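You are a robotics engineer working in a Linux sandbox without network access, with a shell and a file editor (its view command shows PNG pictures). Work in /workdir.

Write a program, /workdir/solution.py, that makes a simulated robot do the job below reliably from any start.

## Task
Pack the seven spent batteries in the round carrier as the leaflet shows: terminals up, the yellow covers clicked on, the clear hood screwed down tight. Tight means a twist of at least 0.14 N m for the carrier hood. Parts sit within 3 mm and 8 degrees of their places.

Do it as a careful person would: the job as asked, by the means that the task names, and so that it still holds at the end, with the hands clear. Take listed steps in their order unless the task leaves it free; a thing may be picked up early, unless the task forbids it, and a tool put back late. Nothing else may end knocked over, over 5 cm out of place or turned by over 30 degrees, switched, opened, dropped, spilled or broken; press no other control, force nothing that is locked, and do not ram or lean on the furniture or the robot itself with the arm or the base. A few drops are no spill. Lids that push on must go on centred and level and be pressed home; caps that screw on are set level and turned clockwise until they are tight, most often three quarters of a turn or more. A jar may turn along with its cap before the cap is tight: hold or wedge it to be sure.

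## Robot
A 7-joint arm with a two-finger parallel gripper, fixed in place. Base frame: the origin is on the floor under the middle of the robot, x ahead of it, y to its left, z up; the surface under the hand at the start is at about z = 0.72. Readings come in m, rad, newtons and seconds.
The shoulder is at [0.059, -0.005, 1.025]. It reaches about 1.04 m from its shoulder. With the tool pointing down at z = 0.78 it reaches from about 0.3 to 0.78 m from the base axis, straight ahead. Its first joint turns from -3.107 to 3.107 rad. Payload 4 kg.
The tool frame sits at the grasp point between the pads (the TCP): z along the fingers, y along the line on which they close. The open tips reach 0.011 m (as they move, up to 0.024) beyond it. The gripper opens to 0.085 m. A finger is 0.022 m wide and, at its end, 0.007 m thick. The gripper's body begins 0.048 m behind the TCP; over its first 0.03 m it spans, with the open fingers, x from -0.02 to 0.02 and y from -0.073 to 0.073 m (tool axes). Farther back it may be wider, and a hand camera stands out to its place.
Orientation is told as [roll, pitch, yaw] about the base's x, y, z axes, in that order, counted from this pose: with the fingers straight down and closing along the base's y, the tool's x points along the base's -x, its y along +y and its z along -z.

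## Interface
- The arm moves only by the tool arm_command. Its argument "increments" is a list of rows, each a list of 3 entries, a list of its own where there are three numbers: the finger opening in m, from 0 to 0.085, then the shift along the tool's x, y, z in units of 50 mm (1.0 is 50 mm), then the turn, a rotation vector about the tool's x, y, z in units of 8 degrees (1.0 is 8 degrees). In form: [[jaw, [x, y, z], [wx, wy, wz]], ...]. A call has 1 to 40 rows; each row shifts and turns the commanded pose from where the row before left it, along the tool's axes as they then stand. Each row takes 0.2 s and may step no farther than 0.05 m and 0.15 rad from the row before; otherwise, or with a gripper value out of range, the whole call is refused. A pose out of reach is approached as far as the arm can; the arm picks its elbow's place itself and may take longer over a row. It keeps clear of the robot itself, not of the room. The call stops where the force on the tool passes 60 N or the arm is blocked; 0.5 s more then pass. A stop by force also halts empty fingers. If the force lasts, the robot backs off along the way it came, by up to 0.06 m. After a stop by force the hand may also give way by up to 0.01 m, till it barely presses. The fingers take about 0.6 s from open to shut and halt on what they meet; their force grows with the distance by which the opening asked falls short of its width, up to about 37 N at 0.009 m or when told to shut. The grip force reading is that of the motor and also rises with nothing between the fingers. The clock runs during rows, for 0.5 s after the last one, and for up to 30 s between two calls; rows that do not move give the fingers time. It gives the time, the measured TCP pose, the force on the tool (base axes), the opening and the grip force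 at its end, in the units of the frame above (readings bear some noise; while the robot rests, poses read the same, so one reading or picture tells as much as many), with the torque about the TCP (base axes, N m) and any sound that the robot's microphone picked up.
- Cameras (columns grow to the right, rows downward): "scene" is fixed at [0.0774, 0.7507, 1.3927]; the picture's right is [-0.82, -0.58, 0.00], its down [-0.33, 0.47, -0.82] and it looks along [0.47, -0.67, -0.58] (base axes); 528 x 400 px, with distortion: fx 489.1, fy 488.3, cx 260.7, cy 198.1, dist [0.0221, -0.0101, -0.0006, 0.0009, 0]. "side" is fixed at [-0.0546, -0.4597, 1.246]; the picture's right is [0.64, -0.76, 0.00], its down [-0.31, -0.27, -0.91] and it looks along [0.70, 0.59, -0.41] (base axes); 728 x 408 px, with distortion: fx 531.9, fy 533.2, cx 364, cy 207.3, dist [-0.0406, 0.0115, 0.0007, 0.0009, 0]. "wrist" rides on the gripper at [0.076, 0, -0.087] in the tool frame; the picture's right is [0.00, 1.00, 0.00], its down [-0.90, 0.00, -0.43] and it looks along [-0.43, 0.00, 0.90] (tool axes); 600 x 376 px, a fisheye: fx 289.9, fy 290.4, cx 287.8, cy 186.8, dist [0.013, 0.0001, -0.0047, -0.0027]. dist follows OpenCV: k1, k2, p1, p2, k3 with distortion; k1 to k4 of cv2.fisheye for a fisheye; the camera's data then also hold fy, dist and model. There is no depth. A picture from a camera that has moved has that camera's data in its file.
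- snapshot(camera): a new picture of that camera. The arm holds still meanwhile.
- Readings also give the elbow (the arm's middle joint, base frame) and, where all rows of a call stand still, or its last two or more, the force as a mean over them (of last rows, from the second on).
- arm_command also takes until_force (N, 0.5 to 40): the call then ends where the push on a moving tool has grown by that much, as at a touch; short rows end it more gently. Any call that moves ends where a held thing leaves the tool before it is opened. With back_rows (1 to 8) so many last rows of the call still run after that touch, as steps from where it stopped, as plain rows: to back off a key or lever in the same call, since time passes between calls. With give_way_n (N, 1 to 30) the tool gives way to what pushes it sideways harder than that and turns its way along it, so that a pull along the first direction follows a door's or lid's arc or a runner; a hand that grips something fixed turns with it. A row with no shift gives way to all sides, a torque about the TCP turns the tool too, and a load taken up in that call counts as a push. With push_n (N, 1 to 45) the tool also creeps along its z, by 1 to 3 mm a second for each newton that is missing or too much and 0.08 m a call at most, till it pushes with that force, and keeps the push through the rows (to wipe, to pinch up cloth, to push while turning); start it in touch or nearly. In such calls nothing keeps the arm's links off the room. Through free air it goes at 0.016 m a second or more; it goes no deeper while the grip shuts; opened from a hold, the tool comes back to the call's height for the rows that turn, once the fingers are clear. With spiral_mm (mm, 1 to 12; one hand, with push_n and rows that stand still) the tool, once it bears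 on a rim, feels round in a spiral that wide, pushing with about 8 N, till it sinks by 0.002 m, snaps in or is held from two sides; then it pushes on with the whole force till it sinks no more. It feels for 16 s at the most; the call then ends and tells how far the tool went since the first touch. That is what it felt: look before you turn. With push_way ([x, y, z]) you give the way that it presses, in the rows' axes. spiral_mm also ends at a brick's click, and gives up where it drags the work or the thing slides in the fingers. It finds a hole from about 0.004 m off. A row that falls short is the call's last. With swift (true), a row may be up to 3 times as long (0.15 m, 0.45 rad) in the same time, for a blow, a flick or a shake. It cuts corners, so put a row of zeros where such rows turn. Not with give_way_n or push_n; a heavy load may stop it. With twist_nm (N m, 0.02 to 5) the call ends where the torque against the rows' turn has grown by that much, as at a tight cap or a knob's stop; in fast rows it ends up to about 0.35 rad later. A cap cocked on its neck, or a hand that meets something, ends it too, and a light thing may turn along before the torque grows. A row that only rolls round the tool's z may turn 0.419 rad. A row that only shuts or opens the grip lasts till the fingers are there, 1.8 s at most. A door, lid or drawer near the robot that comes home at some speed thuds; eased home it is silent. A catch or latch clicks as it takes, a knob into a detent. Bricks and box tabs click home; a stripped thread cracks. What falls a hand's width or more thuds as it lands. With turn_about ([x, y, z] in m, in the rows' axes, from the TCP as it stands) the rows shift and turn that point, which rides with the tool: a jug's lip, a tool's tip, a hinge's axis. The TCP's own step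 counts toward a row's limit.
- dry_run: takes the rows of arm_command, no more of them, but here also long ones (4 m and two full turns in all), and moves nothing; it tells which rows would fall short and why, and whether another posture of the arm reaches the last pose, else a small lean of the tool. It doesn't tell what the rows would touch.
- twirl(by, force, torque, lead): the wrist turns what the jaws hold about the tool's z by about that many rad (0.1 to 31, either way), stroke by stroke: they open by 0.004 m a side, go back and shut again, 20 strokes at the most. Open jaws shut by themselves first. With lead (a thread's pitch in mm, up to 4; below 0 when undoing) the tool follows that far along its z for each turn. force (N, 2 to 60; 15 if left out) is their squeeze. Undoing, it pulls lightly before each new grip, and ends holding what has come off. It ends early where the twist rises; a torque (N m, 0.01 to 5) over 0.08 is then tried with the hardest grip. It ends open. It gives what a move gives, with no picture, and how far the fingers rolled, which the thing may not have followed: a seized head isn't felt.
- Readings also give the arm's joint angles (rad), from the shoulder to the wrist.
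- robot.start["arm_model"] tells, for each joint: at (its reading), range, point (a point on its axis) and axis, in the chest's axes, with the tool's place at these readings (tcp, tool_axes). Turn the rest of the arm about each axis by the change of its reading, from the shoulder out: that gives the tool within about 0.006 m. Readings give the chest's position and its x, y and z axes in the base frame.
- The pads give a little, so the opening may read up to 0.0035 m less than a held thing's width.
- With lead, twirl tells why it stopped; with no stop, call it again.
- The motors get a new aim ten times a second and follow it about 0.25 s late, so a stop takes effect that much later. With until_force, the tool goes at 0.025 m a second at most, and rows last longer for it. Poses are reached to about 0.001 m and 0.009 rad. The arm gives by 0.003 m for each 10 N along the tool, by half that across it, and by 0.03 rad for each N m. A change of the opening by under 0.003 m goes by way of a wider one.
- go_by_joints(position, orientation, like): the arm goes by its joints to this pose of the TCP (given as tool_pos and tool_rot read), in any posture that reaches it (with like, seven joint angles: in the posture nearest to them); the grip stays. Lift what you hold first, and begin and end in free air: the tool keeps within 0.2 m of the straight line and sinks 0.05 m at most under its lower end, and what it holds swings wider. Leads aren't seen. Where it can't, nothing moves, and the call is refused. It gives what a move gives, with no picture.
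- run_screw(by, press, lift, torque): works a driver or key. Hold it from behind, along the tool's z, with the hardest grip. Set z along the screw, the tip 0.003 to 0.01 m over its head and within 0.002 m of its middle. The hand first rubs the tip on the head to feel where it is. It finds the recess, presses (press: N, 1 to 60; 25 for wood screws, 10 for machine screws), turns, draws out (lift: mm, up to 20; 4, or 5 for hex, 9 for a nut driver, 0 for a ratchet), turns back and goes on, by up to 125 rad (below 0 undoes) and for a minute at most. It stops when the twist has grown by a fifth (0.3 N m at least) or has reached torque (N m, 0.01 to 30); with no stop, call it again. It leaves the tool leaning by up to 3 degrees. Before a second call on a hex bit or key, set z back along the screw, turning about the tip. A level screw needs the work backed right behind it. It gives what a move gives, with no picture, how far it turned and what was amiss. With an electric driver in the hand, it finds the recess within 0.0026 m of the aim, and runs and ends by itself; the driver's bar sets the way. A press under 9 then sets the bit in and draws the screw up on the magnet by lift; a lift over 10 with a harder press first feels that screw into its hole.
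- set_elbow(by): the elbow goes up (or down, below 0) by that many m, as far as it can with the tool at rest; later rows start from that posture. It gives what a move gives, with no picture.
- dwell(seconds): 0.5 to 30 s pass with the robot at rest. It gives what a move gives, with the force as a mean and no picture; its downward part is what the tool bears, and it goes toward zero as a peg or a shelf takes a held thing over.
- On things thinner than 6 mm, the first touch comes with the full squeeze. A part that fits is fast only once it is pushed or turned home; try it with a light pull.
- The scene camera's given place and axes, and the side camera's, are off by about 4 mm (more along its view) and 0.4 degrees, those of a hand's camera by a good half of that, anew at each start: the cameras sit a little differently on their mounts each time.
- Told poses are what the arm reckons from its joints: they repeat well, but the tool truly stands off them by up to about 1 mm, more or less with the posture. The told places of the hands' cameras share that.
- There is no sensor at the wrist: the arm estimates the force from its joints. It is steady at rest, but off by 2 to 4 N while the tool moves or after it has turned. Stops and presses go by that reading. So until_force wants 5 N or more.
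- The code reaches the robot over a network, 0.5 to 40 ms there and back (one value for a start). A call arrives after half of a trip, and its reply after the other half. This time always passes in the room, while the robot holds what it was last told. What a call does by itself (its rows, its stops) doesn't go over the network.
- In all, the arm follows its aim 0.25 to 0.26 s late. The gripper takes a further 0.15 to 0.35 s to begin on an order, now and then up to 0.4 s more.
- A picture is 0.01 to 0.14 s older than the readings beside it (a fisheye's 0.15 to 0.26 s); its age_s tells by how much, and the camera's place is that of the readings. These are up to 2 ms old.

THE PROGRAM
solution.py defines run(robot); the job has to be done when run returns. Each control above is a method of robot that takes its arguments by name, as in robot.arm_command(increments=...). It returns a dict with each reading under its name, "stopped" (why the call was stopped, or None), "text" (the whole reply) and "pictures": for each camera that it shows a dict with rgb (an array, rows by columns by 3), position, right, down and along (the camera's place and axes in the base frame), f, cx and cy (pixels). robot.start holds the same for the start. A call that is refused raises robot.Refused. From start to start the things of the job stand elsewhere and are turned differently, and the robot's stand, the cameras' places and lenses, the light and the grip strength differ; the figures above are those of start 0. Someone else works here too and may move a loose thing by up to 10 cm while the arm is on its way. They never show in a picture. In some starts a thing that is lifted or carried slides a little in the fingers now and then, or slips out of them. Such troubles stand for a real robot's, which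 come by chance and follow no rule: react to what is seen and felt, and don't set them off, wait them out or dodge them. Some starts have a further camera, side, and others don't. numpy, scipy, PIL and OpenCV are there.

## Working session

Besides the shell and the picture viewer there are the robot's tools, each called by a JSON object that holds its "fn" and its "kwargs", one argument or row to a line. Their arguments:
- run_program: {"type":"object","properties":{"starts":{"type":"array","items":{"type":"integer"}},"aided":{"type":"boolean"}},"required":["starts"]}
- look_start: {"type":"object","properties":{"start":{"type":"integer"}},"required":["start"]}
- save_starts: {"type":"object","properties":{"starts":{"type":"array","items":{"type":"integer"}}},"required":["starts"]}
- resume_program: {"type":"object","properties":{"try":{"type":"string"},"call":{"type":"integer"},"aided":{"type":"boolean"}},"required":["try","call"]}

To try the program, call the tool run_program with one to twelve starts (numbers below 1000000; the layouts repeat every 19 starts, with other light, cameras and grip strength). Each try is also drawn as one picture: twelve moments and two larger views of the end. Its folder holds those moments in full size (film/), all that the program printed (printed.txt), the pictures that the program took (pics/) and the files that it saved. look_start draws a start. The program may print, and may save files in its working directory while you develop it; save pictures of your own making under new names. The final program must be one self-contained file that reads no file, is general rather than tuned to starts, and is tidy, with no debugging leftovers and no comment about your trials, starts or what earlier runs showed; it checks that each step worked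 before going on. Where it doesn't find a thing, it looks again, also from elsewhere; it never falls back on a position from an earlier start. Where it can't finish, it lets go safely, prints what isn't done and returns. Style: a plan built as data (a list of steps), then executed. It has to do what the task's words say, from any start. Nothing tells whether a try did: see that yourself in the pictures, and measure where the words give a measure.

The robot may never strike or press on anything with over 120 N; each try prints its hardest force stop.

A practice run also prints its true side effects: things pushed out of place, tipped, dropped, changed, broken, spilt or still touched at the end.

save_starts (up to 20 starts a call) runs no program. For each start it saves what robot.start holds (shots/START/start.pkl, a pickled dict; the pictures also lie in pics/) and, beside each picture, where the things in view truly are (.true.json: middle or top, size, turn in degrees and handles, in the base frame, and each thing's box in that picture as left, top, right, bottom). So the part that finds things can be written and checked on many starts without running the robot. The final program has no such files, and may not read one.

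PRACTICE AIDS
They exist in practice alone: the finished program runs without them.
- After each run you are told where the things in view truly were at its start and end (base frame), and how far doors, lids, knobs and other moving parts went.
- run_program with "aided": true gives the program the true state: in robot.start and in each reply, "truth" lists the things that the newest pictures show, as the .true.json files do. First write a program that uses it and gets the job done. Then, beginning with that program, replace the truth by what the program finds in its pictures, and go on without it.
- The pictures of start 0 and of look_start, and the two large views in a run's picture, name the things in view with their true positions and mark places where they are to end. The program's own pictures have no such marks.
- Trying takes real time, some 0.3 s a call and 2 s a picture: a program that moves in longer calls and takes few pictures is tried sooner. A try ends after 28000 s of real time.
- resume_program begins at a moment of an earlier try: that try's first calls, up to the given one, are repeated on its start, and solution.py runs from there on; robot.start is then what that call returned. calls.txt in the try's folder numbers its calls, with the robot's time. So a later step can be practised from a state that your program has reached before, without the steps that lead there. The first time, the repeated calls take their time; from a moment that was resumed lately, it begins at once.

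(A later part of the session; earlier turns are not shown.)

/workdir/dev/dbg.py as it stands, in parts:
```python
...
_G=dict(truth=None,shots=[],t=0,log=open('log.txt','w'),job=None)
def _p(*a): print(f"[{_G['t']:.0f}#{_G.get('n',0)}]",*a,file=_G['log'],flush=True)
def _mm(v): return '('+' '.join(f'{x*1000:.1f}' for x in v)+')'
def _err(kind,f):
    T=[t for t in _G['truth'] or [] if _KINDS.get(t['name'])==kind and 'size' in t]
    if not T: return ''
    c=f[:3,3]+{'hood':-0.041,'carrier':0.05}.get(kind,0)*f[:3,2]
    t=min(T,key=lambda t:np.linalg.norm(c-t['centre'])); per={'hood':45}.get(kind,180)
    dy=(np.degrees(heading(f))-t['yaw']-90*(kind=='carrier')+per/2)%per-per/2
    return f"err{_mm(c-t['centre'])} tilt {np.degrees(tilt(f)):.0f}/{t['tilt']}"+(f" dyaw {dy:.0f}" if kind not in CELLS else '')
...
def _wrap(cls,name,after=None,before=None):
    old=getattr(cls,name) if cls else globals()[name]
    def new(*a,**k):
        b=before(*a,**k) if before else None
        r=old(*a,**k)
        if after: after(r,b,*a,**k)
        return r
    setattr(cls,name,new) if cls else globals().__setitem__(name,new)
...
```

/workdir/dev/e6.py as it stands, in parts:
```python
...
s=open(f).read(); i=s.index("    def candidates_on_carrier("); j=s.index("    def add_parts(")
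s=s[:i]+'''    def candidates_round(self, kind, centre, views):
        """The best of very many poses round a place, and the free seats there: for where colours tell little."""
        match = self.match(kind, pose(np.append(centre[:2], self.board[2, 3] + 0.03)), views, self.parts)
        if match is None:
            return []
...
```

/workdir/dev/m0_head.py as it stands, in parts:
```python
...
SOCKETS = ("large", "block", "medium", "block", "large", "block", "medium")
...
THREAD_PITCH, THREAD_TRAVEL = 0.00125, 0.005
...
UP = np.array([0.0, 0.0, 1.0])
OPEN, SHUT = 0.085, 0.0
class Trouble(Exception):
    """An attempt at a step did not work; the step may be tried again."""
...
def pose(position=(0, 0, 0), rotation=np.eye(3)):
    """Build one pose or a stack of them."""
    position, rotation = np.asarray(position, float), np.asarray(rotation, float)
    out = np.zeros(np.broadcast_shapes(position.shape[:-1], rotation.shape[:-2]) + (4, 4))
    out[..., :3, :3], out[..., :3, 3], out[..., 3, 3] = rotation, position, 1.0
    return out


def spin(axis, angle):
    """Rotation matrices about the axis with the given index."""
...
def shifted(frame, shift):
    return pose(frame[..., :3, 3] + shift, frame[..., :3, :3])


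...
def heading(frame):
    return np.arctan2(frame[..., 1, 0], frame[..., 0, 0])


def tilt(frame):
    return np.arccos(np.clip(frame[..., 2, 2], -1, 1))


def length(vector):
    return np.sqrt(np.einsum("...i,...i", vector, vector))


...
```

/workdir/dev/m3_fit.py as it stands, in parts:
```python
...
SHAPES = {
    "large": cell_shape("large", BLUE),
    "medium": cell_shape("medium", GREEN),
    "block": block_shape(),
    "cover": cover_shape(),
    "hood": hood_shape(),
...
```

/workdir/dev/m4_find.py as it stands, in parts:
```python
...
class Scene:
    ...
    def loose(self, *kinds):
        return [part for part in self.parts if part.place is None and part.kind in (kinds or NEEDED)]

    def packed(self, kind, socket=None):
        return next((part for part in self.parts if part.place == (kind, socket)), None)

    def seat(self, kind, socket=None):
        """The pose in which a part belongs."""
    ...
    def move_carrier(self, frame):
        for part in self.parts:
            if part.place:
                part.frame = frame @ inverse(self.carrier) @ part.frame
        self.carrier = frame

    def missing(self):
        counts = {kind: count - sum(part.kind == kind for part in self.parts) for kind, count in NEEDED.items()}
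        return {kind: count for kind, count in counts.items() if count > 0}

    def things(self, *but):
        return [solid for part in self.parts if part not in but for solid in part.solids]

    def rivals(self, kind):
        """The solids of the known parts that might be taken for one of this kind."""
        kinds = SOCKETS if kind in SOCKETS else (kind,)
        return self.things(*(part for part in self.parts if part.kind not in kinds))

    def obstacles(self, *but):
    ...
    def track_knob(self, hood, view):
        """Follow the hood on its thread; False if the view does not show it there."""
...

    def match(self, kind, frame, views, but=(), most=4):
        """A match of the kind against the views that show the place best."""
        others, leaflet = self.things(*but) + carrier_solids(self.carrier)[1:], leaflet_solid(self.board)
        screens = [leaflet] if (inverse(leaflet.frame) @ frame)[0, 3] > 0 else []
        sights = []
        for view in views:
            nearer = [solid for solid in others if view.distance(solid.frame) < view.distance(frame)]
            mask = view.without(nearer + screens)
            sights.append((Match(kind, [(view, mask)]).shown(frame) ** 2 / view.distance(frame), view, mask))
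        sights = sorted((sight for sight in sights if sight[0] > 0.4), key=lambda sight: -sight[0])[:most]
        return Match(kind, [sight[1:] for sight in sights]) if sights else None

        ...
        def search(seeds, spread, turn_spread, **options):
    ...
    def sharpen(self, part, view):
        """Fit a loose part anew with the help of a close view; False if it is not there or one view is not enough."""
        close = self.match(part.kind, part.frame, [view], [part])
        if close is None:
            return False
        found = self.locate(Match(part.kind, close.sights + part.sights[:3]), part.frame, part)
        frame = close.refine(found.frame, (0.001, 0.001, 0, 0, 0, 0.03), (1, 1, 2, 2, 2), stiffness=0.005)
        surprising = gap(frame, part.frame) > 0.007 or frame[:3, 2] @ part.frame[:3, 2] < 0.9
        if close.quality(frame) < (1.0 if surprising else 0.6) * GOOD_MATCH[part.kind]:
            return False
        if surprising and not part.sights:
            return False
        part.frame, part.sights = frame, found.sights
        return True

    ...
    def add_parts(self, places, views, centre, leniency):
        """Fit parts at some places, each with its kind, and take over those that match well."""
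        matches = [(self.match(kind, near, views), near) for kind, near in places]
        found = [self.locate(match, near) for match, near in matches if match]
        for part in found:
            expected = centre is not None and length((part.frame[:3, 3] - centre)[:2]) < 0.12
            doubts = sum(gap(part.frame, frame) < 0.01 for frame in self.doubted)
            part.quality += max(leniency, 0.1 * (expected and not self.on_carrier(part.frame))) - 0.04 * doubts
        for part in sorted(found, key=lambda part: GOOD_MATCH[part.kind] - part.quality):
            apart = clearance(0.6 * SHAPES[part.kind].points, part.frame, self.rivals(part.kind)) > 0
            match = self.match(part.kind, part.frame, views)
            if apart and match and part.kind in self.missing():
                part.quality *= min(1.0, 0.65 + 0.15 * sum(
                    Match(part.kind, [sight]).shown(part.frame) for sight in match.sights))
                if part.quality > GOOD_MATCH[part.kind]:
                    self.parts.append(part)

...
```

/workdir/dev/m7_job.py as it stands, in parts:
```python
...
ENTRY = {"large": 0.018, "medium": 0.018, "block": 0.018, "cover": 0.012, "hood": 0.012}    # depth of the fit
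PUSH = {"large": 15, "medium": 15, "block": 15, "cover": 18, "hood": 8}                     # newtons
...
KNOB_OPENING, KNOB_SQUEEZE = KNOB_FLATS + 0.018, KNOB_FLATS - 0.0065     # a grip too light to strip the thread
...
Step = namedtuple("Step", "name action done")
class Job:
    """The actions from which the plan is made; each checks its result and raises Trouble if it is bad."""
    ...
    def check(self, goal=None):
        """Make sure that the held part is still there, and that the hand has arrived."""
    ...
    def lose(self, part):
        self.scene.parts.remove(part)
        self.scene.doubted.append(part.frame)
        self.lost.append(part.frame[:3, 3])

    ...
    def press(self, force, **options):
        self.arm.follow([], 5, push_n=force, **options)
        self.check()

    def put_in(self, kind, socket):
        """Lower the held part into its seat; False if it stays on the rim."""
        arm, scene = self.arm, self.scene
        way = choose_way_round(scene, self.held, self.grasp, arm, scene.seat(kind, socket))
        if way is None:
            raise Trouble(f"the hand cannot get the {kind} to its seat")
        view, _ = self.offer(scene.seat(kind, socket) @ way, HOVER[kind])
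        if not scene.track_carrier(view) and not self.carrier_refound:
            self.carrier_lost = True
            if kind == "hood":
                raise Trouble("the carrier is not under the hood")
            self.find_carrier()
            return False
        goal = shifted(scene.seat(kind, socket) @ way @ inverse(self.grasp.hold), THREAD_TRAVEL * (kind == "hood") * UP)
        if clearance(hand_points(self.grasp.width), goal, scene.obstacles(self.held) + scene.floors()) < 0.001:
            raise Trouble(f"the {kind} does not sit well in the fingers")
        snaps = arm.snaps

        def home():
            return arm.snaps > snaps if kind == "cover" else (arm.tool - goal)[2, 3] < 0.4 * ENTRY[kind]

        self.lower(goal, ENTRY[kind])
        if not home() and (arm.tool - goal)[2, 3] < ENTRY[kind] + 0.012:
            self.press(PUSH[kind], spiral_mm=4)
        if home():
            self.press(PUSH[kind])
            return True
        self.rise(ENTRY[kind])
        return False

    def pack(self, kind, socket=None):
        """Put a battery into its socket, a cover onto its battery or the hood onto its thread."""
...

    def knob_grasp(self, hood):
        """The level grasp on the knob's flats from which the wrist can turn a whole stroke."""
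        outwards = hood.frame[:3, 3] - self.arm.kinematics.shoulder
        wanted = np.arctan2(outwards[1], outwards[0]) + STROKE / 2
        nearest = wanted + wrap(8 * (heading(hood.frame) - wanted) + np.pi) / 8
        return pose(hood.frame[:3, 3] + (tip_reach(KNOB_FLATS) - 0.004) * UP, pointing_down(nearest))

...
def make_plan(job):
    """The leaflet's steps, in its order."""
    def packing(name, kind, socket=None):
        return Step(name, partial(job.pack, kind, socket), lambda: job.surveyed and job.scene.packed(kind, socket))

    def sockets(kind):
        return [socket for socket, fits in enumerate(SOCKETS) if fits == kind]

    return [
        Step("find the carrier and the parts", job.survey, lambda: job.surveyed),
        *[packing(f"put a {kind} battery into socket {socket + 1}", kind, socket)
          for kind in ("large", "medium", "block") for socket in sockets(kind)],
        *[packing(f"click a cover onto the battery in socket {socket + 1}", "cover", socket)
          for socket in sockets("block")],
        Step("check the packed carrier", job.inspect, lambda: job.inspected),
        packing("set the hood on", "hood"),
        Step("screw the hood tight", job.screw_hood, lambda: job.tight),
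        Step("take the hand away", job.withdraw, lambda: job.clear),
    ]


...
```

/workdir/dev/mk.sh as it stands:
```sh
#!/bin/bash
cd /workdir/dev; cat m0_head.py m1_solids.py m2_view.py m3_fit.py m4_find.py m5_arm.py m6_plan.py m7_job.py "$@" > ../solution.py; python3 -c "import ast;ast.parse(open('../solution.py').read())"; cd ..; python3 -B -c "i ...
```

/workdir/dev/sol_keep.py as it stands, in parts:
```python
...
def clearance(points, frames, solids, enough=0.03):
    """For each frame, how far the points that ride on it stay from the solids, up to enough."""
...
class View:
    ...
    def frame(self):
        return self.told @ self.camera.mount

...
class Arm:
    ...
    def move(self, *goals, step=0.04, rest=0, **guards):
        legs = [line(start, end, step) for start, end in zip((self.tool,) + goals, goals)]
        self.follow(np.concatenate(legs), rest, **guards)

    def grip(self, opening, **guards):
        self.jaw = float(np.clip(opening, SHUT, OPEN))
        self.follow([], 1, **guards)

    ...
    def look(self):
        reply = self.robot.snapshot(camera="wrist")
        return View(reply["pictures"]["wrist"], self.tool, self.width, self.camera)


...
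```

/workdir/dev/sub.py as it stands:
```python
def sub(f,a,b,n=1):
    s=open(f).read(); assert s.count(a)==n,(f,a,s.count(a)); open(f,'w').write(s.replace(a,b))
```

View /workdir/runs/022_start122/film.png

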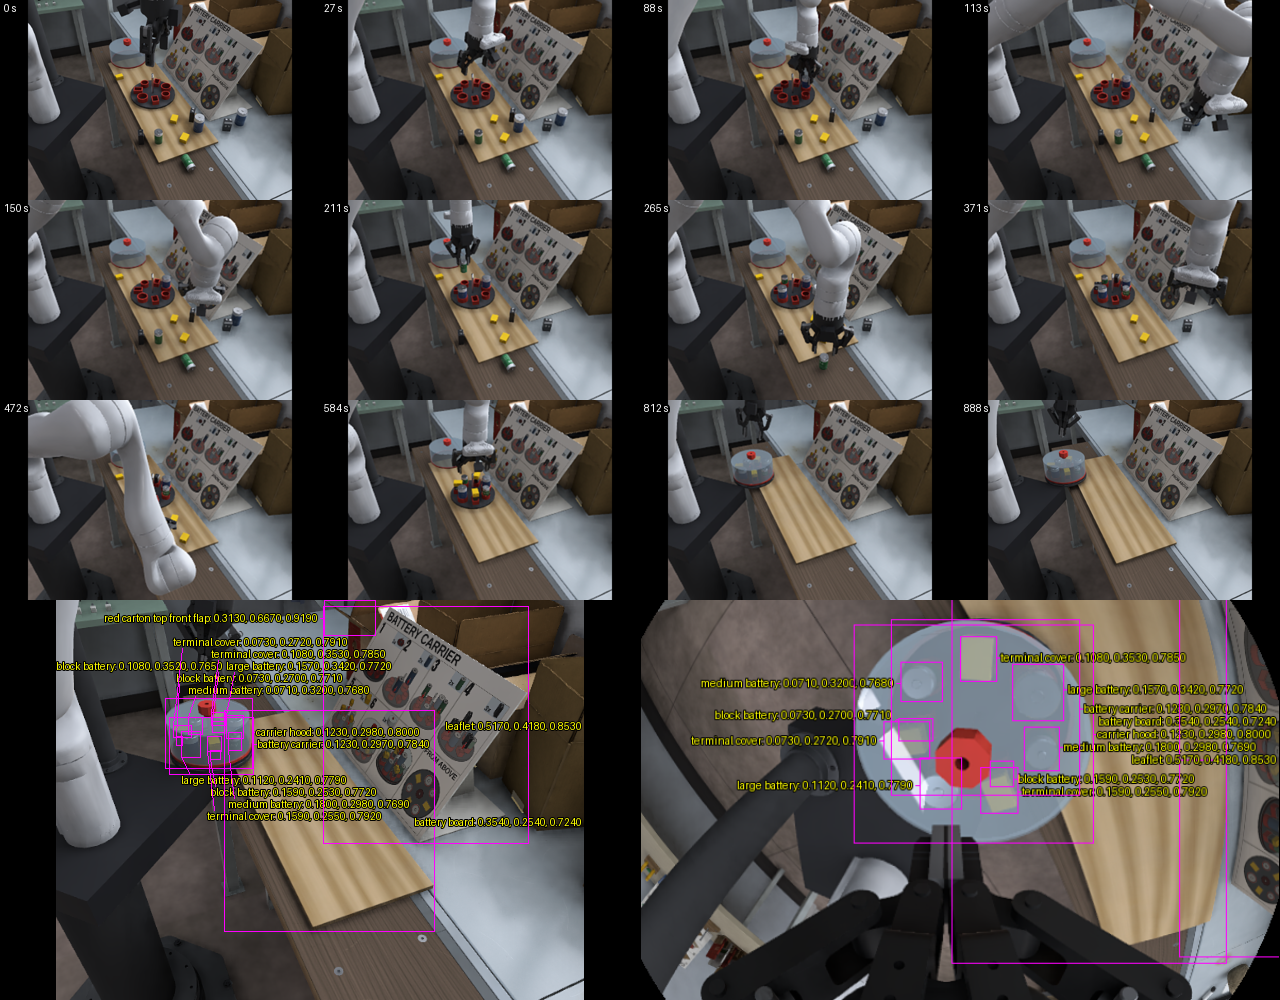

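```bash
cd /workdir/dev; export OMP_NUM_THREADS=1 OPENBLAS_NUM_THREADS=1; cat > e17.py <<'E'
from sub import sub
sub('m4_find.py','''    def rivals(self, kind):
        """The solids of the known parts that might be taken for one of this kind."""
        kinds = SOCKETS if kind in SOCKETS else (kind,)
        return self.things(*(part for part in self.parts if part.kind not in kinds))
''','''    def rivals(self, kind, *but):
        """The solids of the known parts that might be taken for one of this kind."""
        kinds = SOCKETS if kind in SOCKETS else (kind,)
        return self.things(*but, *(part for part in self.parts if part.kind not in kinds))

    def has_room(self, part, frame):
        return clearance(0.6 * SHAPES[part.kind].points, frame, self.rivals(part.kind, part)) > 0
''')
sub('m4_find.py','''            apart = clearance(0.6 * SHAPES[part.kind].points, part.frame, self.rivals(part.kind)) > 0
            match = self.match(part.kind, part.frame, views)
            if apart and match and part.kind in self.missing():
''','''            match = self.match(part.kind, part.frame, views)
            if match and part.kind in self.missing() and self.has_room(part, part.frame):
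''')
sub('m4_find.py','''        if surprising and not part.sights:
''','''        if surprising and not (part.sights and self.has_room(part, frame)):
''')
sub('m4_find.py','''    def match(self, kind, frame, views, but=(), most=4):
''','''    def take_hood(self, hood):
        """Count the hood as set on if it is level at a height that only the post gives it, wherever that now is."""
        offset = (hood.frame - self.seat("hood"))[:3, 3]
        if tilt(hood.frame) > 0.05 or not -0.003 < offset[2] < THREAD_TRAVEL + 0.004 or length(offset) > 0.12:
            return False
        self.move_carrier(shifted(self.carrier, offset * [1, 1, 0]))
        hood.frame, hood.place = pose(hood.frame[:3, 3], spin(2, heading(hood.frame))), ("hood", None)
        return True

    def match(self, kind, frame, views, but=(), most=4):
''')
sub('m7_job.py','''        if not home() and (arm.tool - goal)[2, 3] < ENTRY[kind] + 0.012:
            self.press(PUSH[kind], spiral_mm=4)
        if home():
''','''        near = (arm.tool - goal)[2, 3] < ENTRY[kind] + 0.012
        if near and not home():
            self.press(PUSH[kind], spiral_mm=4)
        if home() or (near and kind == "hood"):     # lifting a hood that has taken hold would lift the carrier
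''')
sub('m7_job.py','''    def knob_grasp(self, hood):
''','''    def set_hood(self):
        """Put the hood onto its thread, unless it is found to sit there already."""
        if self.lost:
            self.search()
        if not any(self.scene.take_hood(hood) for hood in self.scene.loose("hood") if hood is not self.held):
            self.pack("hood")

    def knob_grasp(self, hood):
''')
sub('m7_job.py','''        packing("set the hood on", "hood"),
''','''        Step("set the hood on", job.set_hood, lambda: job.surveyed and job.scene.packed("hood")),
''')
E
python3 e17.py
cat >> dbg.py <<'E'
_wrap(Scene,'take_hood',lambda r,b,S,h:_p(' take_hood',r,_mm(b[0]),f'tilt {b[1]:.3f}',_err('hood',h.frame)),lambda S,h:((h.frame-S.seat('hood'))[:3,3],tilt(h.frame)))
E
cat > stress4.py <<'E'

# practice only: upset the setting on of the hood, to exercise the recovery
import os
_G['mode']=[int(np.random.default_rng().integers(5))]
_lower=Job.lower
def _upset(s,goal,entry):
    if s.held.kind=='hood' and entry>.01 and _G['mode']:
        mode=_G['mode'].pop(); a=np.random.default_rng().uniform(0,6.28); d=np.array([np.cos(a),np.sin(a),0]); _p('UPSET',mode)
        if mode in(0,1):      # as if it had slid down in the fingers
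            goal[2,3]-=.0062+.002*mode
        elif mode==2:         # misses the post
            goal[:3,3]+=d*.0045
        elif mode==3:
            goal[:3,3]+=d*.008
        else:                 # falls onto the post from 2 cm
            s.arm.move(shifted(goal,.1*UP),shifted(goal,.02*UP),step=.01,rest=1); s.arm.grip(s.arm.width+.01); s.arm.move(shifted(s.arm.tool,.02*UP)); s.arm.grip(SHUT); s.check()
    return _lower(s,goal,entry)
Job.lower=_upset
_grip_knob=Job.grip_knob
def _shove(s,hood):
    if 8<s.screwed and not _G.get('shoved'):      # as if the carrier had been moved meanwhile
        _G['shoved']=True; a=np.random.default_rng().uniform(2,4.3); d=.03*np.array([np.cos(a),np.sin(a),0])@s.scene.board[:3,:3].T; _p('SHOVE',d)
        _grip_knob(s,hood); t=s.arm.tool; s.arm.grip(SHUT); s.arm.move(shifted(t,d*[.4,1,1]),step=.004,rest=1); s.arm.grip(KNOB_OPENING); s.arm.move(shifted(s.arm.tool,.04*UP),shifted(t,.04*UP),rest=1)
        if not s.scene.track_knob(hood,s.arm.look()): s.lose(hood); raise Trouble('shoved')
    _grip_knob(s,hood)
Job.grip_knob=_shove
E
./mk.sh dbg.py stress4.py; awk 'length>120' m[0-7]*.py; grep -h "went since" ../runs/022_start122/log.txt | tail -1; grep -l "carrier pic.* False" ../runs/01[4-7]_start*/log.txt ../runs/02[02]_start*/log.txt
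```

```text
[645#329]      arm_ {'push_n': 8, 'spiral_mm': 4} z=0.8574 F=[0.0, -1.0, 9.1] Tz=0.05 w=0.0331 ff=23.8 the tool went since the first touch: [-0.0041, -0.0062, -0.0007] 
../runs/014_start41/log.txt
../runs/014_start42/log.txt
../runs/014_start45/log.txt
../runs/016_start0/log.txt
../runs/016_start45/log.txt
```

{"fn": "run_program", "kwargs": {
  "starts": [122,119,108,114,120,111,107,102],
  "aided": true
}}

```text
start 122: the program ran to its end; ended at 773 s after 397 calls; force stops 0; side effects: none; picture: runs/023_start122/film.png
truly, at the start (base frame, m): large battery middle [0.697, 0.235, 0.751], turned 140.0 degrees; block battery middle [0.659, 0.186, 0.744], turned 16.0 degrees; medium battery middle [0.468, 0.043, 0.754], turned -136.0 degrees; block battery middle [0.414, 0.028, 0.744], turned -61.0 degrees; large battery middle [0.571, 0.142, 0.76], turned -145.0 degrees; block battery middle [0.539, 0.179, 0.753], turned -82.0 degrees; medium battery middle [0.581, -0.003, 0.733], turned -134.0 degrees; terminal cover middle [0.179, 0.308, 0.737], turned 47.0 degrees; terminal cover middle [0.484, 0.152, 0.737], turned 94.0 degrees; terminal cover middle [0.542, 0.082, 0.737], turned -95.0 degrees; carrier hood middle [0.142, 0.469, 0.779], turned 63.0 degrees; battery carrier middle [0.357, 0.258, 0.779], turned -45.0 degrees; battery board middle [0.357, 0.258, 0.724], turned -45.0 degrees; leaflet middle [0.517, 0.418, 0.853], turned -45.0 degrees; plain carton top front flap middle [0.752, 0.379, 0.944], turned to 2.0 degrees (shut 90.0, open 0.0)
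truly, at the end (base frame, m): large battery middle [0.338, 0.183, 0.77], turned 105.0 degrees; block battery middle [0.387, 0.189, 0.763], turned -58.0 degrees; medium battery middle [0.308, 0.266, 0.764], turned -78.0 degrees; block battery middle [0.302, 0.217, 0.763], turned 19.0 degrees; large battery middle [0.396, 0.277, 0.77], turned -174.0 degrees; block battery middle [0.349, 0.293, 0.763], turned -83.0 degrees; medium battery middle [0.413, 0.23, 0.764], turned -25.0 degrees; terminal cover middle [0.387, 0.189, 0.784], turned -58.0 degrees; terminal cover middle [0.349, 0.293, 0.784], turned 97.0 degrees; terminal cover middle [0.302, 0.217, 0.784], turned 20.0 degrees; carrier hood middle [0.356, 0.236, 0.789], turned -97.0 degrees; battery carrier middle [0.356, 0.236, 0.779], turned -45.0 degrees; battery board middle [0.356, 0.236, 0.724], turned -45.0 degrees; leaflet middle [0.517, 0.418, 0.853], turned -45.0 degrees; green-marked carton top front flap middle [0.51, 0.596, 0.956], turned to -1.0 degrees (shut 90.0, open 0.0); foil-lined carton middle [0.643, 0.493, 0.801], turned -48.0 degrees
truly, parts that move: plain carton top front flap turns from 90 (shut) to 0 (open) degrees: 2 at the start, 2 to 2 on the way, 2 at the end; red carton top front flap turns from 90 (shut) to 0 (open) degrees: -52.8 at the start, -52.8 to -52.8 on the way, -52.8 at the end; green-marked carton top front flap turns from 90 (shut) to 0 (open) degrees: -1 at the start, -1 to -1 on the way, -1 at the end; small carton top front flap turns from 90 (shut) to 0 (open) degrees: 48.2 at the start, 48.2 to 48.2 on the way, 48.2 at the end; plain carton tape length turns from 0 (shut) to 165 (open) degrees: -90 at the start, -90 to -90 on the way, -90 at the end; small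 carton top left flap turns from 90 (shut) to 0 (open) degrees: -12 at the start, -12 to -12 on the way, -12 at the end; small carton far side panel turns from 0 (shut) to 88 (open) degrees: 0 at the start, 0 to 0 on the way, 0 at the end; plain carton side panel turns from 0 (shut) to 88 (open) degrees: -0 at the start, -0 to -0 on the way, -0 at the end
Could not put a large battery into socket 1 this time: the fingers did not close on the large.
Could not click a cover onto the battery in socket 6 this time: the cover does not go into its seat.
Could not set the hood on this time: the hood slipped out of the fingers.
The carrier is packed and its hood is tight.

start 119: the program ran to its end; ended at 558 s after 293 calls; force stops 0; side effects: none; picture: runs/023_start119/film.png
truly, at the start (base frame, m): large battery middle [0.597, -0.08, 0.76], turned 77.0 degrees; block battery middle [0.455, -0.085, 0.744], turned 85.0 degrees; medium battery middle [0.513, -0.016, 0.754], turned 147.0 degrees; block battery middle [0.505, -0.237, 0.744], turned -95.0 degrees; large battery middle [0.574, 0.009, 0.76], turned -87.0 degrees; block battery middle [0.635, -0.016, 0.753], turned -157.0 degrees; medium battery middle [0.625, -0.267, 0.745], turned -167.0 degrees; terminal cover middle [0.561, -0.228, 0.728], turned 118.0 degrees; terminal cover middle [0.616, -0.208, 0.728], turned 122.0 degrees; terminal cover middle [0.684, -0.153, 0.737], turned 28.0 degrees; carrier hood middle [0.56, 0.407, 0.779], turned 140.0 degrees; battery carrier middle [0.585, 0.13, 0.779], turned -90.0 degrees; battery board middle [0.585, 0.13, 0.724], turned -90.0 degrees; leaflet middle [0.807, 0.112, 0.853], turned -92.0 degrees; plain carton top front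 flap middle [0.95, -0.064, 0.944], turned to 2.0 degrees (shut 90.0, open 0.0)
truly, at the end (base frame, m): large battery middle [0.635, 0.128, 0.77], turned 167.0 degrees; block battery middle [0.614, 0.172, 0.763], turned 51.0 degrees; medium battery middle [0.566, 0.183, 0.764], turned 130.0 degrees; block battery middle [0.527, 0.152, 0.763], turned -26.0 degrees; large battery middle [0.527, 0.103, 0.77], turned -45.0 degrees; block battery middle [0.566, 0.072, 0.763], turned -103.0 degrees; medium battery middle [0.614, 0.084, 0.764], turned -142.0 degrees; terminal cover middle [0.527, 0.152, 0.784], turned 154.0 degrees; terminal cover middle [0.566, 0.072, 0.784], turned 77.0 degrees; terminal cover middle [0.614, 0.172, 0.784], turned 50.0 degrees; carrier hood middle [0.578, 0.128, 0.789], turned 142.0 degrees; battery carrier middle [0.578, 0.128, 0.779], turned -90.0 degrees; battery board middle [0.579, 0.128, 0.724], turned -90.0 degrees; leaflet middle [0.807, 0.112, 0.853], turned -92.0 degrees; green-marked carton top front flap middle [0.933, 0.26, 0.956], turned to -1.0 degrees (shut 90.0, open 0.0); green-marked carton middle [0.933, 0.26, 0.821], turned -94.0 degrees
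truly, parts that move: plain carton top front flap turns from 90 (shut) to 0 (open) degrees: 2 at the start, 2 to 2 on the way, 2 at the end; red carton top front flap turns from 90 (shut) to 0 (open) degrees: -52.8 at the start, -52.8 to -52.8 on the way, -52.8 at the end; green-marked carton top front flap turns from 90 (shut) to 0 (open) degrees: -1 at the start, -1 to -1 on the way, -1 at the end; small carton top front flap turns from 90 (shut) to 0 (open) degrees: 48.2 at the start, 48.2 to 48.2 on the way, 48.2 at the end; small carton tape length turns from 0 (shut) to 165 (open) degrees: -90 at the start, -90 to -90 on the way, -90 at the end; plain carton tape length turns from 0 (shut) to 165 (open) degrees: -90 at the start, -90 to -90 on the way, -90 at the end; green-marked carton tape length turns from 0 (shut) to 165 (open) degrees: -90 at the start, -90 to -90 on the way, -90 at the end; small carton top left flap turns from 90 (shut) to 0 (open) degrees: -12 at the start, -12 to -12 on the way, -12 at the end
Could not put a large battery into socket 1 this time: the large is no longer where it was seen.
Could not set the hood on this time: the hood slipped out of the fingers.
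The carrier is packed and its hood is tight.

start 108: the program ran to its end; ended at 536 s after 285 calls; force stops 0; side effects: none; picture: runs/023_start108/film.png
truly, at the start (base frame, m): large battery middle [0.565, 0.051, 0.76], turned 105.0 degrees; block battery middle [0.774, -0.113, 0.744], turned 73.0 degrees; medium battery middle [0.47, -0.14, 0.745], turned 121.0 degrees; block battery middle [0.567, -0.107, 0.753], turned -41.0 degrees; large battery middle [0.624, -0.085, 0.76], turned 54.0 degrees; block battery middle [0.463, 0.007, 0.744], turned -55.0 degrees; medium battery middle [0.59, -0.219, 0.745], turned -17.0 degrees; terminal cover middle [0.497, 0.301, 0.737], turned 39.0 degrees; terminal cover middle [0.549, -0.05, 0.737], turned -78.0 degrees; terminal cover middle [0.726, -0.185, 0.728], turned 109.0 degrees; carrier hood middle [0.569, 0.468, 0.779], turned -112.0 degrees
truly, at the end (base frame, m): large battery middle [0.638, 0.164, 0.77], turned 162.0 degrees; block battery middle [0.568, 0.108, 0.763], turned 77.0 degrees; medium battery middle [0.567, 0.219, 0.764], turned 134.0 degrees; block battery middle [0.529, 0.189, 0.763], turned -26.0 degrees; large battery middle [0.529, 0.139, 0.77], turned 83.0 degrees; block battery middle [0.616, 0.208, 0.763], turned -129.0 degrees; medium battery middle [0.616, 0.119, 0.764], turned 36.0 degrees; terminal cover middle [0.529, 0.189, 0.784], turned -25.0 degrees; terminal cover middle [0.616, 0.208, 0.784], turned 51.0 degrees; terminal cover middle [0.568, 0.108, 0.784], turned 78.0 degrees; carrier hood middle [0.58, 0.163, 0.789], turned -128.0 degrees; battery carrier middle [0.58, 0.163, 0.779], turned -90.0 degrees; battery board middle [0.579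, 0.163, 0.724], turned -90.0 degrees; leaflet middle [0.8, 0.18, 0.853], turned -90.0 degrees; foil-lined carton top front flap middle [0.934, 0.145, 0.905], turned to -35.1 degrees (shut 90.0, open 0.0); green-marked carton top front flap middle [0.933, 0.311, 0.956], turned to -1.0 degrees (shut 90.0, open 0.0)
truly, parts that move: red carton top front flap turns from 90 (shut) to 0 (open) degrees: -52.8 at the start, -52.8 to -52.8 on the way, -52.8 at the end; green-marked carton top front flap turns from 90 (shut) to 0 (open) degrees: -1 at the start, -1 to -1 on the way, -1 at the end; foil-lined carton top front flap turns from 90 (shut) to 0 (open) degrees: -35.1 at the start, -35.1 to -35.1 on the way, -35.1 at the end; plain carton top front flap turns from 90 (shut) to 0 (open) degrees: 2 at the start, 2 to 2 on the way, 2 at the end; small carton top front flap turns from 90 (shut) to 0 (open) degrees: 48.2 at the start, 48.2 to 48.2 on the way, 48.2 at the end; small carton tape length turns from 0 (shut) to 165 (open) degrees: -90 at the start, -90 to -90 on the way, -90 at the end; plain carton tape length turns from 0 (shut) to 165 (open) degrees: -90 at the start, -90 to -90 on the way, -90 at the end; small carton top left flap turns from 90 (shut) to 0 (open) degrees: -12 at the start, -12 to -12 on the way, -12 at the end
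The carrier is packed and its hood is tight.

start 114: the program ran to its end; ended at 599 s after 320 calls; force stops 0; side effects: none; picture: runs/023_start114/film.png
truly, at the start (base frame, m): large battery middle [0.536, -0.015, 0.76], turned 144.0 degrees; block battery middle [0.557, -0.193, 0.744], turned 67.0 degrees; medium battery middle [0.601, -0.161, 0.745], turned 98.0 degrees; block battery middle [0.511, 0.117, 0.744], turned -174.0 degrees; large battery middle [0.62, 0.035, 0.76], turned -175.0 degrees; block battery middle [0.736, -0.108, 0.753], turned 89.0 degrees; medium battery middle [0.65, -0.088, 0.754], turned 54.0 degrees; terminal cover middle [0.757, -0.178, 0.728], turned -64.0 degrees; terminal cover middle [0.525, -0.078, 0.735], turned 27.0 degrees; terminal cover middle [0.526, -0.137, 0.732], turned 167.0 degrees; carrier hood middle [0.595, 0.421, 0.779], turned -165.0 degrees; battery carrier middle [0.635, 0.18, 0.779], turned -90.0 degrees; battery board middle [0.635, 0.18, 0.724], turned -90.0 degrees; leaflet middle [0.85, 0.18, 0.853], turned -90.0 degrees
truly, at the end (base frame, m): large battery middle [0.688, 0.181, 0.77], turned 174.0 degrees; block battery middle [0.618, 0.126, 0.763], turned 77.0 degrees; medium battery middle [0.666, 0.137, 0.764], turned 135.0 degrees; block battery middle [0.58, 0.206, 0.763], turned 154.0 degrees; large battery middle [0.58, 0.157, 0.77], turned 145.0 degrees; block battery middle [0.667, 0.226, 0.763], turned 51.0 degrees; medium battery middle [0.619, 0.237, 0.764], turned 126.0 degrees; terminal cover middle [0.667, 0.226, 0.784], turned 51.0 degrees; terminal cover middle [0.58, 0.206, 0.784], turned 154.0 degrees; terminal cover middle [0.618,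 0.126, 0.784], turned -103.0 degrees; carrier hood middle [0.631, 0.181, 0.789], turned -173.0 degrees; battery carrier middle [0.631, 0.181, 0.779], turned -90.0 degrees; battery board middle [0.63, 0.18, 0.724], turned -90.0 degrees; leaflet middle [0.85, 0.18, 0.853], turned -90.0 degrees; foil-lined carton top front flap middle [0.984, 0.145, 0.905], turned to -35.1 degrees (shut 90.0, open 0.0); green-marked carton top front flap middle [0.983, 0.31, 0.956], turned to -1.0 degrees (shut 90.0, open 0.0)
truly, parts that move: red carton top front flap turns from 90 (shut) to 0 (open) degrees: -52.8 at the start, -52.8 to -52.8 on the way, -52.8 at the end; green-marked carton top front flap turns from 90 (shut) to 0 (open) degrees: -1 at the start, -1 to -1 on the way, -1 at the end; foil-lined carton top front flap turns from 90 (shut) to 0 (open) degrees: -35.1 at the start, -35.1 to -35.1 on the way, -35.1 at the end; plain carton top front flap turns from 90 (shut) to 0 (open) degrees: 2 at the start, 2 to 2 on the way, 2 at the end; small carton top front flap turns from 90 (shut) to 0 (open) degrees: 48.2 at the start, 48.2 to 48.2 on the way, 48.2 at the end; small carton tape length turns from 0 (shut) to 165 (open) degrees: -90 at the start, -90 to -90 on the way, -90 at the end; plain carton tape length turns from 0 (shut) to 165 (open) degrees: -90 at the start, -90 to -90 on the way, -90 at the end; green-marked carton tape length turns from 0 (shut) to 165 (open) degrees: -90 at the start, -90 to -90 on the way, -90 at the end
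Could not put a large battery into socket 1 this time: the large is no longer where it was seen.
Could not click a cover onto the battery in socket 6 this time: the cover is no longer where it was seen.
The carrier is packed and its hood is tight.

start 120: the program ran to its end; ended at 575 s after 309 calls; force stops 0; side effects: none; picture: runs/023_start120/film.png
truly, at the start (base frame, m): large battery middle [0.702, -0.268, 0.736], turned 180.0 degrees; block battery middle [0.509, -0.21, 0.744], turned 156.0 degrees; medium battery middle [0.564, -0.247, 0.745], turned 41.0 degrees; block battery middle [0.789, -0.227, 0.744], turned -113.0 degrees; large battery middle [0.669, -0.162, 0.76], turned 60.0 degrees; block battery middle [0.532, -0.042, 0.753], turned -123.0 degrees; medium battery middle [0.589, -0.318, 0.745], turned 138.0 degrees; terminal cover middle [0.667, -0.324, 0.728], turned 141.0 degrees; terminal cover middle [0.622, -0.231, 0.735], turned 26.0 degrees; terminal cover middle [0.649, -0.105, 0.737], turned 101.0 degrees; carrier hood middle [0.61, 0.299, 0.779], turned -169.0 degrees
truly, at the end (base frame, m): large battery middle [0.576, 0.049, 0.77], turned -31.0 degrees; block battery middle [0.576, 0.099, 0.763], turned 154.0 degrees; medium battery middle [0.615, 0.129, 0.764], turned 128.0 degrees; block battery middle [0.615, 0.018, 0.763], turned -103.0 degrees; large battery middle [0.684, 0.074, 0.77], turned 120.0 degrees; block battery middle [0.663, 0.118, 0.763], turned -129.0 degrees; medium battery middle [0.663, 0.03, 0.764], turned -152.0 degrees; terminal cover middle [0.576, 0.099, 0.784], turned 154.0 degrees; terminal cover middle [0.615, 0.018, 0.784], turned 77.0 degrees; terminal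 cover middle [0.663, 0.118, 0.784], turned 52.0 degrees; carrier hood middle [0.627, 0.074, 0.789], turned 173.0 degrees; battery carrier middle [0.627, 0.074, 0.779], turned -90.0 degrees; battery board middle [0.627, 0.074, 0.724], turned -90.0 degrees; leaflet middle [0.85, 0.08, 0.853], turned -90.0 degrees; foil-lined carton top front flap middle [0.984, 0.045, 0.905], turned to -35.1 degrees (shut 90.0, open 0.0); green-marked carton top front flap middle [0.983, 0.21, 0.956], turned to -1.0 degrees (shut 90.0, open 0.0)
truly, parts that move: red carton top front flap turns from 90 (shut) to 0 (open) degrees: -52.8 at the start, -52.8 to -52.8 on the way, -52.8 at the end; green-marked carton top front flap turns from 90 (shut) to 0 (open) degrees: -1 at the start, -1 to -1 on the way, -1 at the end; plain carton top front flap turns from 90 (shut) to 0 (open) degrees: 2 at the start, 2 to 2 on the way, 2 at the end; foil-lined carton top front flap turns from 90 (shut) to 0 (open) degrees: -35.1 at the start, -35.1 to -35.1 on the way, -35.1 at the end; small carton top front flap turns from 90 (shut) to 0 (open) degrees: 48.2 at the start, 48.2 to 48.2 on the way, 48.2 at the end; small carton tape length turns from 0 (shut) to 165 (open) degrees: -90 at the start, -90 to -90 on the way, -90 at the end; plain carton tape length turns from 0 (shut) to 165 (open) degrees: -90 at the start, -90 to -90 on the way, -90 at the end; small carton top left flap turns from 90 (shut) to 0 (open) degrees: -12 at the start, -12 to -12 on the way, -12 at the end
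The carrier is packed and its hood is tight.

start 111: the program ran to its end; ended at 679 s after 363 calls; force stops 0; side effects: none; picture: runs/023_start111/film.png
truly, at the start (base frame, m): large battery middle [0.457, 0.202, 0.751], turned 170.0 degrees; block battery middle [0.533, -0.206, 0.729], turned -167.0 degrees; medium battery middle [0.768, -0.176, 0.745], turned 28.0 degrees; block battery middle [0.46, -0.004, 0.744], turned 88.0 degrees; large battery middle [0.611, -0.256, 0.751], turned -119.0 degrees; block battery middle [0.649, 0.011, 0.753], turned 44.0 degrees; medium battery middle [0.587, -0.005, 0.754], turned -90.0 degrees; terminal cover middle [0.767, -0.122, 0.728], turned 62.0 degrees; terminal cover middle [0.582, -0.139, 0.737], turned -179.0 degrees; terminal cover middle [0.538, -0.249, 0.728], turned 174.0 degrees; carrier hood middle [0.562, 0.388, 0.779], turned -91.0 degrees; battery carrier middle [0.585, 0.13, 0.779], turned -90.0 degrees; battery board middle [0.585, 0.13, 0.724], turned -90.0 degrees
truly, at the end (base frame, m): large battery middle [0.525, 0.093, 0.77], turned -153.0 degrees; block battery middle [0.565, 0.062, 0.763], turned -103.0 degrees; medium battery middle [0.613, 0.073, 0.764], turned 5.0 degrees; block battery middle [0.613, 0.161, 0.763], turned 51.0 degrees; large battery middle [0.634, 0.117, 0.77], turned 1.0 degrees; block battery middle [0.525, 0.142, 0.763], turned 154.0 degrees; medium battery middle [0.564, 0.173, 0.764], turned -138.0 degrees; terminal cover middle [0.565, 0.062, 0.784], turned 77.0 degrees; terminal cover middle [0.525, 0.142, 0.784], turned -26.0 degrees; terminal cover middle [0.613, 0.161, 0.784], turned -129.0 degrees; carrier hood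 middle [0.577, 0.117, 0.789], turned -38.0 degrees; battery carrier middle [0.577, 0.117, 0.779], turned -90.0 degrees; battery board middle [0.577, 0.118, 0.724], turned -90.0 degrees; leaflet middle [0.8, 0.13, 0.853], turned -90.0 degrees; foil-lined carton top front flap middle [0.934, 0.095, 0.905], turned to -35.1 degrees (shut 90.0, open 0.0); green-marked carton top front flap middle [0.933, 0.26, 0.956], turned to -1.0 degrees (shut 90.0, open 0.0)
truly, parts that move: red carton top front flap turns from 90 (shut) to 0 (open) degrees: -52.8 at the start, -52.8 to -52.8 on the way, -52.8 at the end; green-marked carton top front flap turns from 90 (shut) to 0 (open) degrees: -1 at the start, -1 to -1 on the way, -1 at the end; foil-lined carton top front flap turns from 90 (shut) to 0 (open) degrees: -35.1 at the start, -35.1 to -35.1 on the way, -35.1 at the end; plain carton top front flap turns from 90 (shut) to 0 (open) degrees: 2 at the start, 2 to 2 on the way, 2 at the end; small carton top front flap turns from 90 (shut) to 0 (open) degrees: 48.2 at the start, 48.2 to 48.2 on the way, 48.2 at the end; small carton tape length turns from 0 (shut) to 165 (open) degrees: -90 at the start, -90 to -90 on the way, -90 at the end; small carton top left flap turns from 90 (shut) to 0 (open) degrees: -12 at the start, -12 to -12 on the way, -12 at the end; small carton far side panel turns from 0 (shut) to 88 (open) degrees: 0 at the start, 0 to 0 on the way, 0 at the end
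Could not screw the hood tight this time: the hood's knob is not where it was.
The carrier is packed and its hood is tight.

start 107: the program ran to its end; ended at 582 s after 313 calls; force stops 0; side effects: none; picture: runs/023_start107/film.png
truly, at the start (base frame, m): large battery middle [0.718, -0.227, 0.736], turned -179.0 degrees; block battery middle [0.694, -0.127, 0.753], turned 89.0 degrees; medium battery middle [0.758, -0.061, 0.754], turned 5.0 degrees; block battery middle [0.807, -0.181, 0.744], turned 109.0 degrees; large battery middle [0.634, -0.269, 0.751], turned -167.0 degrees; block battery middle [0.602, -0.004, 0.753], turned 151.0 degrees; medium battery middle [0.553, 0.025, 0.745], turned 82.0 degrees; terminal cover middle [0.608, -0.102, 0.737], turned 41.0 degrees; terminal cover middle [0.563, -0.193, 0.728], turned -15.0 degrees; terminal cover middle [0.684, 0.0, 0.737], turned 135.0 degrees; carrier hood middle [0.623, 0.401, 0.777], turned -125.0 degrees; battery carrier middle [0.685, 0.13, 0.779], turned -90.0 degrees; battery board middle [0.685, 0.13, 0.724], turned -90.0 degrees; leaflet middle [0.9, 0.13, 0.853], turned -90.0 degrees
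truly, at the end (base frame, m): large battery middle [0.629, 0.086, 0.77], turned -2.0 degrees; block battery middle [0.716, 0.156, 0.763], turned 51.0 degrees; medium battery middle [0.716, 0.067, 0.764], turned 29.0 degrees; block battery middle [0.668, 0.056, 0.763], turned 78.0 degrees; large battery middle [0.738, 0.111, 0.77], turned -46.0 degrees; block battery middle [0.629, 0.136, 0.763], turned 154.0 degrees; medium battery middle [0.668, 0.166, 0.764], turned 80.0 degrees; terminal cover middle [0.716, 0.156, 0.784], turned 51.0 degrees; terminal cover middle [0.668, 0.056, 0.784], turned 78.0 degrees; terminal cover middle [0.629, 0.136, 0.784], turned 154.0 degrees; carrier hood middle [0.68, 0.111, 0.789], turned -157.0 degrees; battery carrier middle [0.68, 0.111, 0.779], turned -90.0 degrees; battery board middle [0.679, 0.111, 0.724], turned -90.0 degrees; leaflet middle [0.9, 0.13, 0.853], turned -90.0 degrees; green-marked carton top front flap middle [1.033, 0.26, 0.956], turned to -1.0 degrees (shut 90.0, open 0.0); green-marked carton middle [1.033, 0.26, 0.821], turned -94.0 degrees
truly, parts that move: red carton top front flap turns from 90 (shut) to 0 (open) degrees: -52.8 at the start, -52.8 to -52.8 on the way, -52.8 at the end; green-marked carton top front flap turns from 90 (shut) to 0 (open) degrees: -1 at the start, -1 to -1 on the way, -1 at the end; plain carton top front flap turns from 90 (shut) to 0 (open) degrees: 2 at the start, 2 to 2 on the way, 2 at the end; small carton top front flap turns from 90 (shut) to 0 (open) degrees: 48.2 at the start, 48.2 to 48.2 on the way, 48.2 at the end; small carton tape length turns from 0 (shut) to 165 (open) degrees: -90 at the start, -90 to -90 on the way, -90 at the end; green-marked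 carton tape length turns from 0 (shut) to 165 (open) degrees: -90 at the start, -90 to -90 on the way, -90 at the end; plain carton tape length turns from 0 (shut) to 165 (open) degrees: -90 at the start, -90 to -90 on the way, -90 at the end
The carrier is packed and its hood is tight.

start 102: the program ran to its end; ended at 632 s after 339 calls; force stops 0; side effects: none; picture: runs/023_start102/film.png
truly, at the start (base frame, m): large battery middle [0.782, -0.223, 0.751], turned 87.0 degrees; block battery middle [0.713, -0.133, 0.753], turned 39.0 degrees; medium battery middle [0.617, -0.257, 0.745], turned 11.0 degrees; block battery middle [0.514, 0.075, 0.744], turned -60.0 degrees; large battery middle [0.633, -0.115, 0.76], turned 34.0 degrees; block battery middle [0.644, -0.198, 0.744], turned -81.0 degrees; medium battery middle [0.545, -0.239, 0.745], turned -78.0 degrees; terminal cover middle [0.563, -0.076, 0.737], turned 116.0 degrees; terminal cover middle [0.686, 0.0, 0.737], turned 128.0 degrees; terminal cover middle [0.699, -0.071, 0.737], turned 35.0 degrees; carrier hood middle [0.597, 0.351, 0.779], turned 62.0 degrees; battery carrier middle [0.635, 0.13, 0.779], turned -90.0 degrees; battery board middle [0.635, 0.13, 0.724], turned -90.0 degrees
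truly, at the end (base frame, m): large battery middle [0.579, 0.116, 0.77], turned 24.0 degrees; block battery middle [0.579, 0.166, 0.763], turned 154.0 degrees; medium battery middle [0.619, 0.196, 0.764], turned 54.0 degrees; block battery middle [0.618, 0.085, 0.763], turned -103.0 degrees; large battery middle [0.688, 0.14, 0.77], turned 79.0 degrees; block battery middle [0.667, 0.185, 0.763], turned -128.0 degrees; medium battery middle [0.666, 0.097, 0.764], turned -15.0 degrees; terminal cover middle [0.579, 0.166, 0.784], turned 154.0 degrees; terminal cover middle [0.618, 0.085, 0.784], turned 77.0 degrees; terminal cover middle [0.667, 0.185, 0.784], turned 52.0 degrees; carrier hood middle [0.631, 0.141, 0.789], turned 52.0 degrees; battery carrier middle [0.631, 0.141, 0.779], turned -90.0 degrees; battery board middle [0.629, 0.14, 0.724], turned -90.0 degrees; leaflet middle [0.86, 0.104, 0.853], turned -88.0 degrees; green-marked carton top front flap middle [0.983, 0.261, 0.956], turned to -1.0 degrees (shut 90.0, open 0.0); green-marked carton middle [0.983, 0.261, 0.821], turned -93.0 degrees
truly, parts that move: red carton top front flap turns from 90 (shut) to 0 (open) degrees: -52.8 at the start, -52.8 to -52.8 on the way, -52.8 at the end; green-marked carton top front flap turns from 90 (shut) to 0 (open) degrees: -1 at the start, -1 to -1 on the way, -1 at the end; plain carton top front flap turns from 90 (shut) to 0 (open) degrees: 2 at the start, 2 to 2 on the way, 2 at the end; small carton top front flap turns from 90 (shut) to 0 (open) degrees: 48.2 at the start, 48.2 to 48.2 on the way, 48.2 at the end; small carton tape length turns from 0 (shut) to 165 (open) degrees: -90 at the start, -90 to -90 on the way, -90 at the end; plain carton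 tape length turns from 0 (shut) to 165 (open) degrees: -90 at the start, -90 to -90 on the way, -90 at the end; small carton top left flap turns from 90 (shut) to 0 (open) degrees: -12 at the start, -12 to -12 on the way, -12 at the end; small carton far side panel turns from 0 (shut) to 88 (open) degrees: 0 at the start, 0 to 0 on the way, 0 at the end
Could not put a medium battery into socket 3 this time: the medium slipped out of the fingers.
Could not put a medium battery into socket 7 this time: the medium slipped out of the fingers.
Could not put a medium battery into socket 7 this time: the fingers did not close on the medium.
The carrier is packed and its hood is tight.
```

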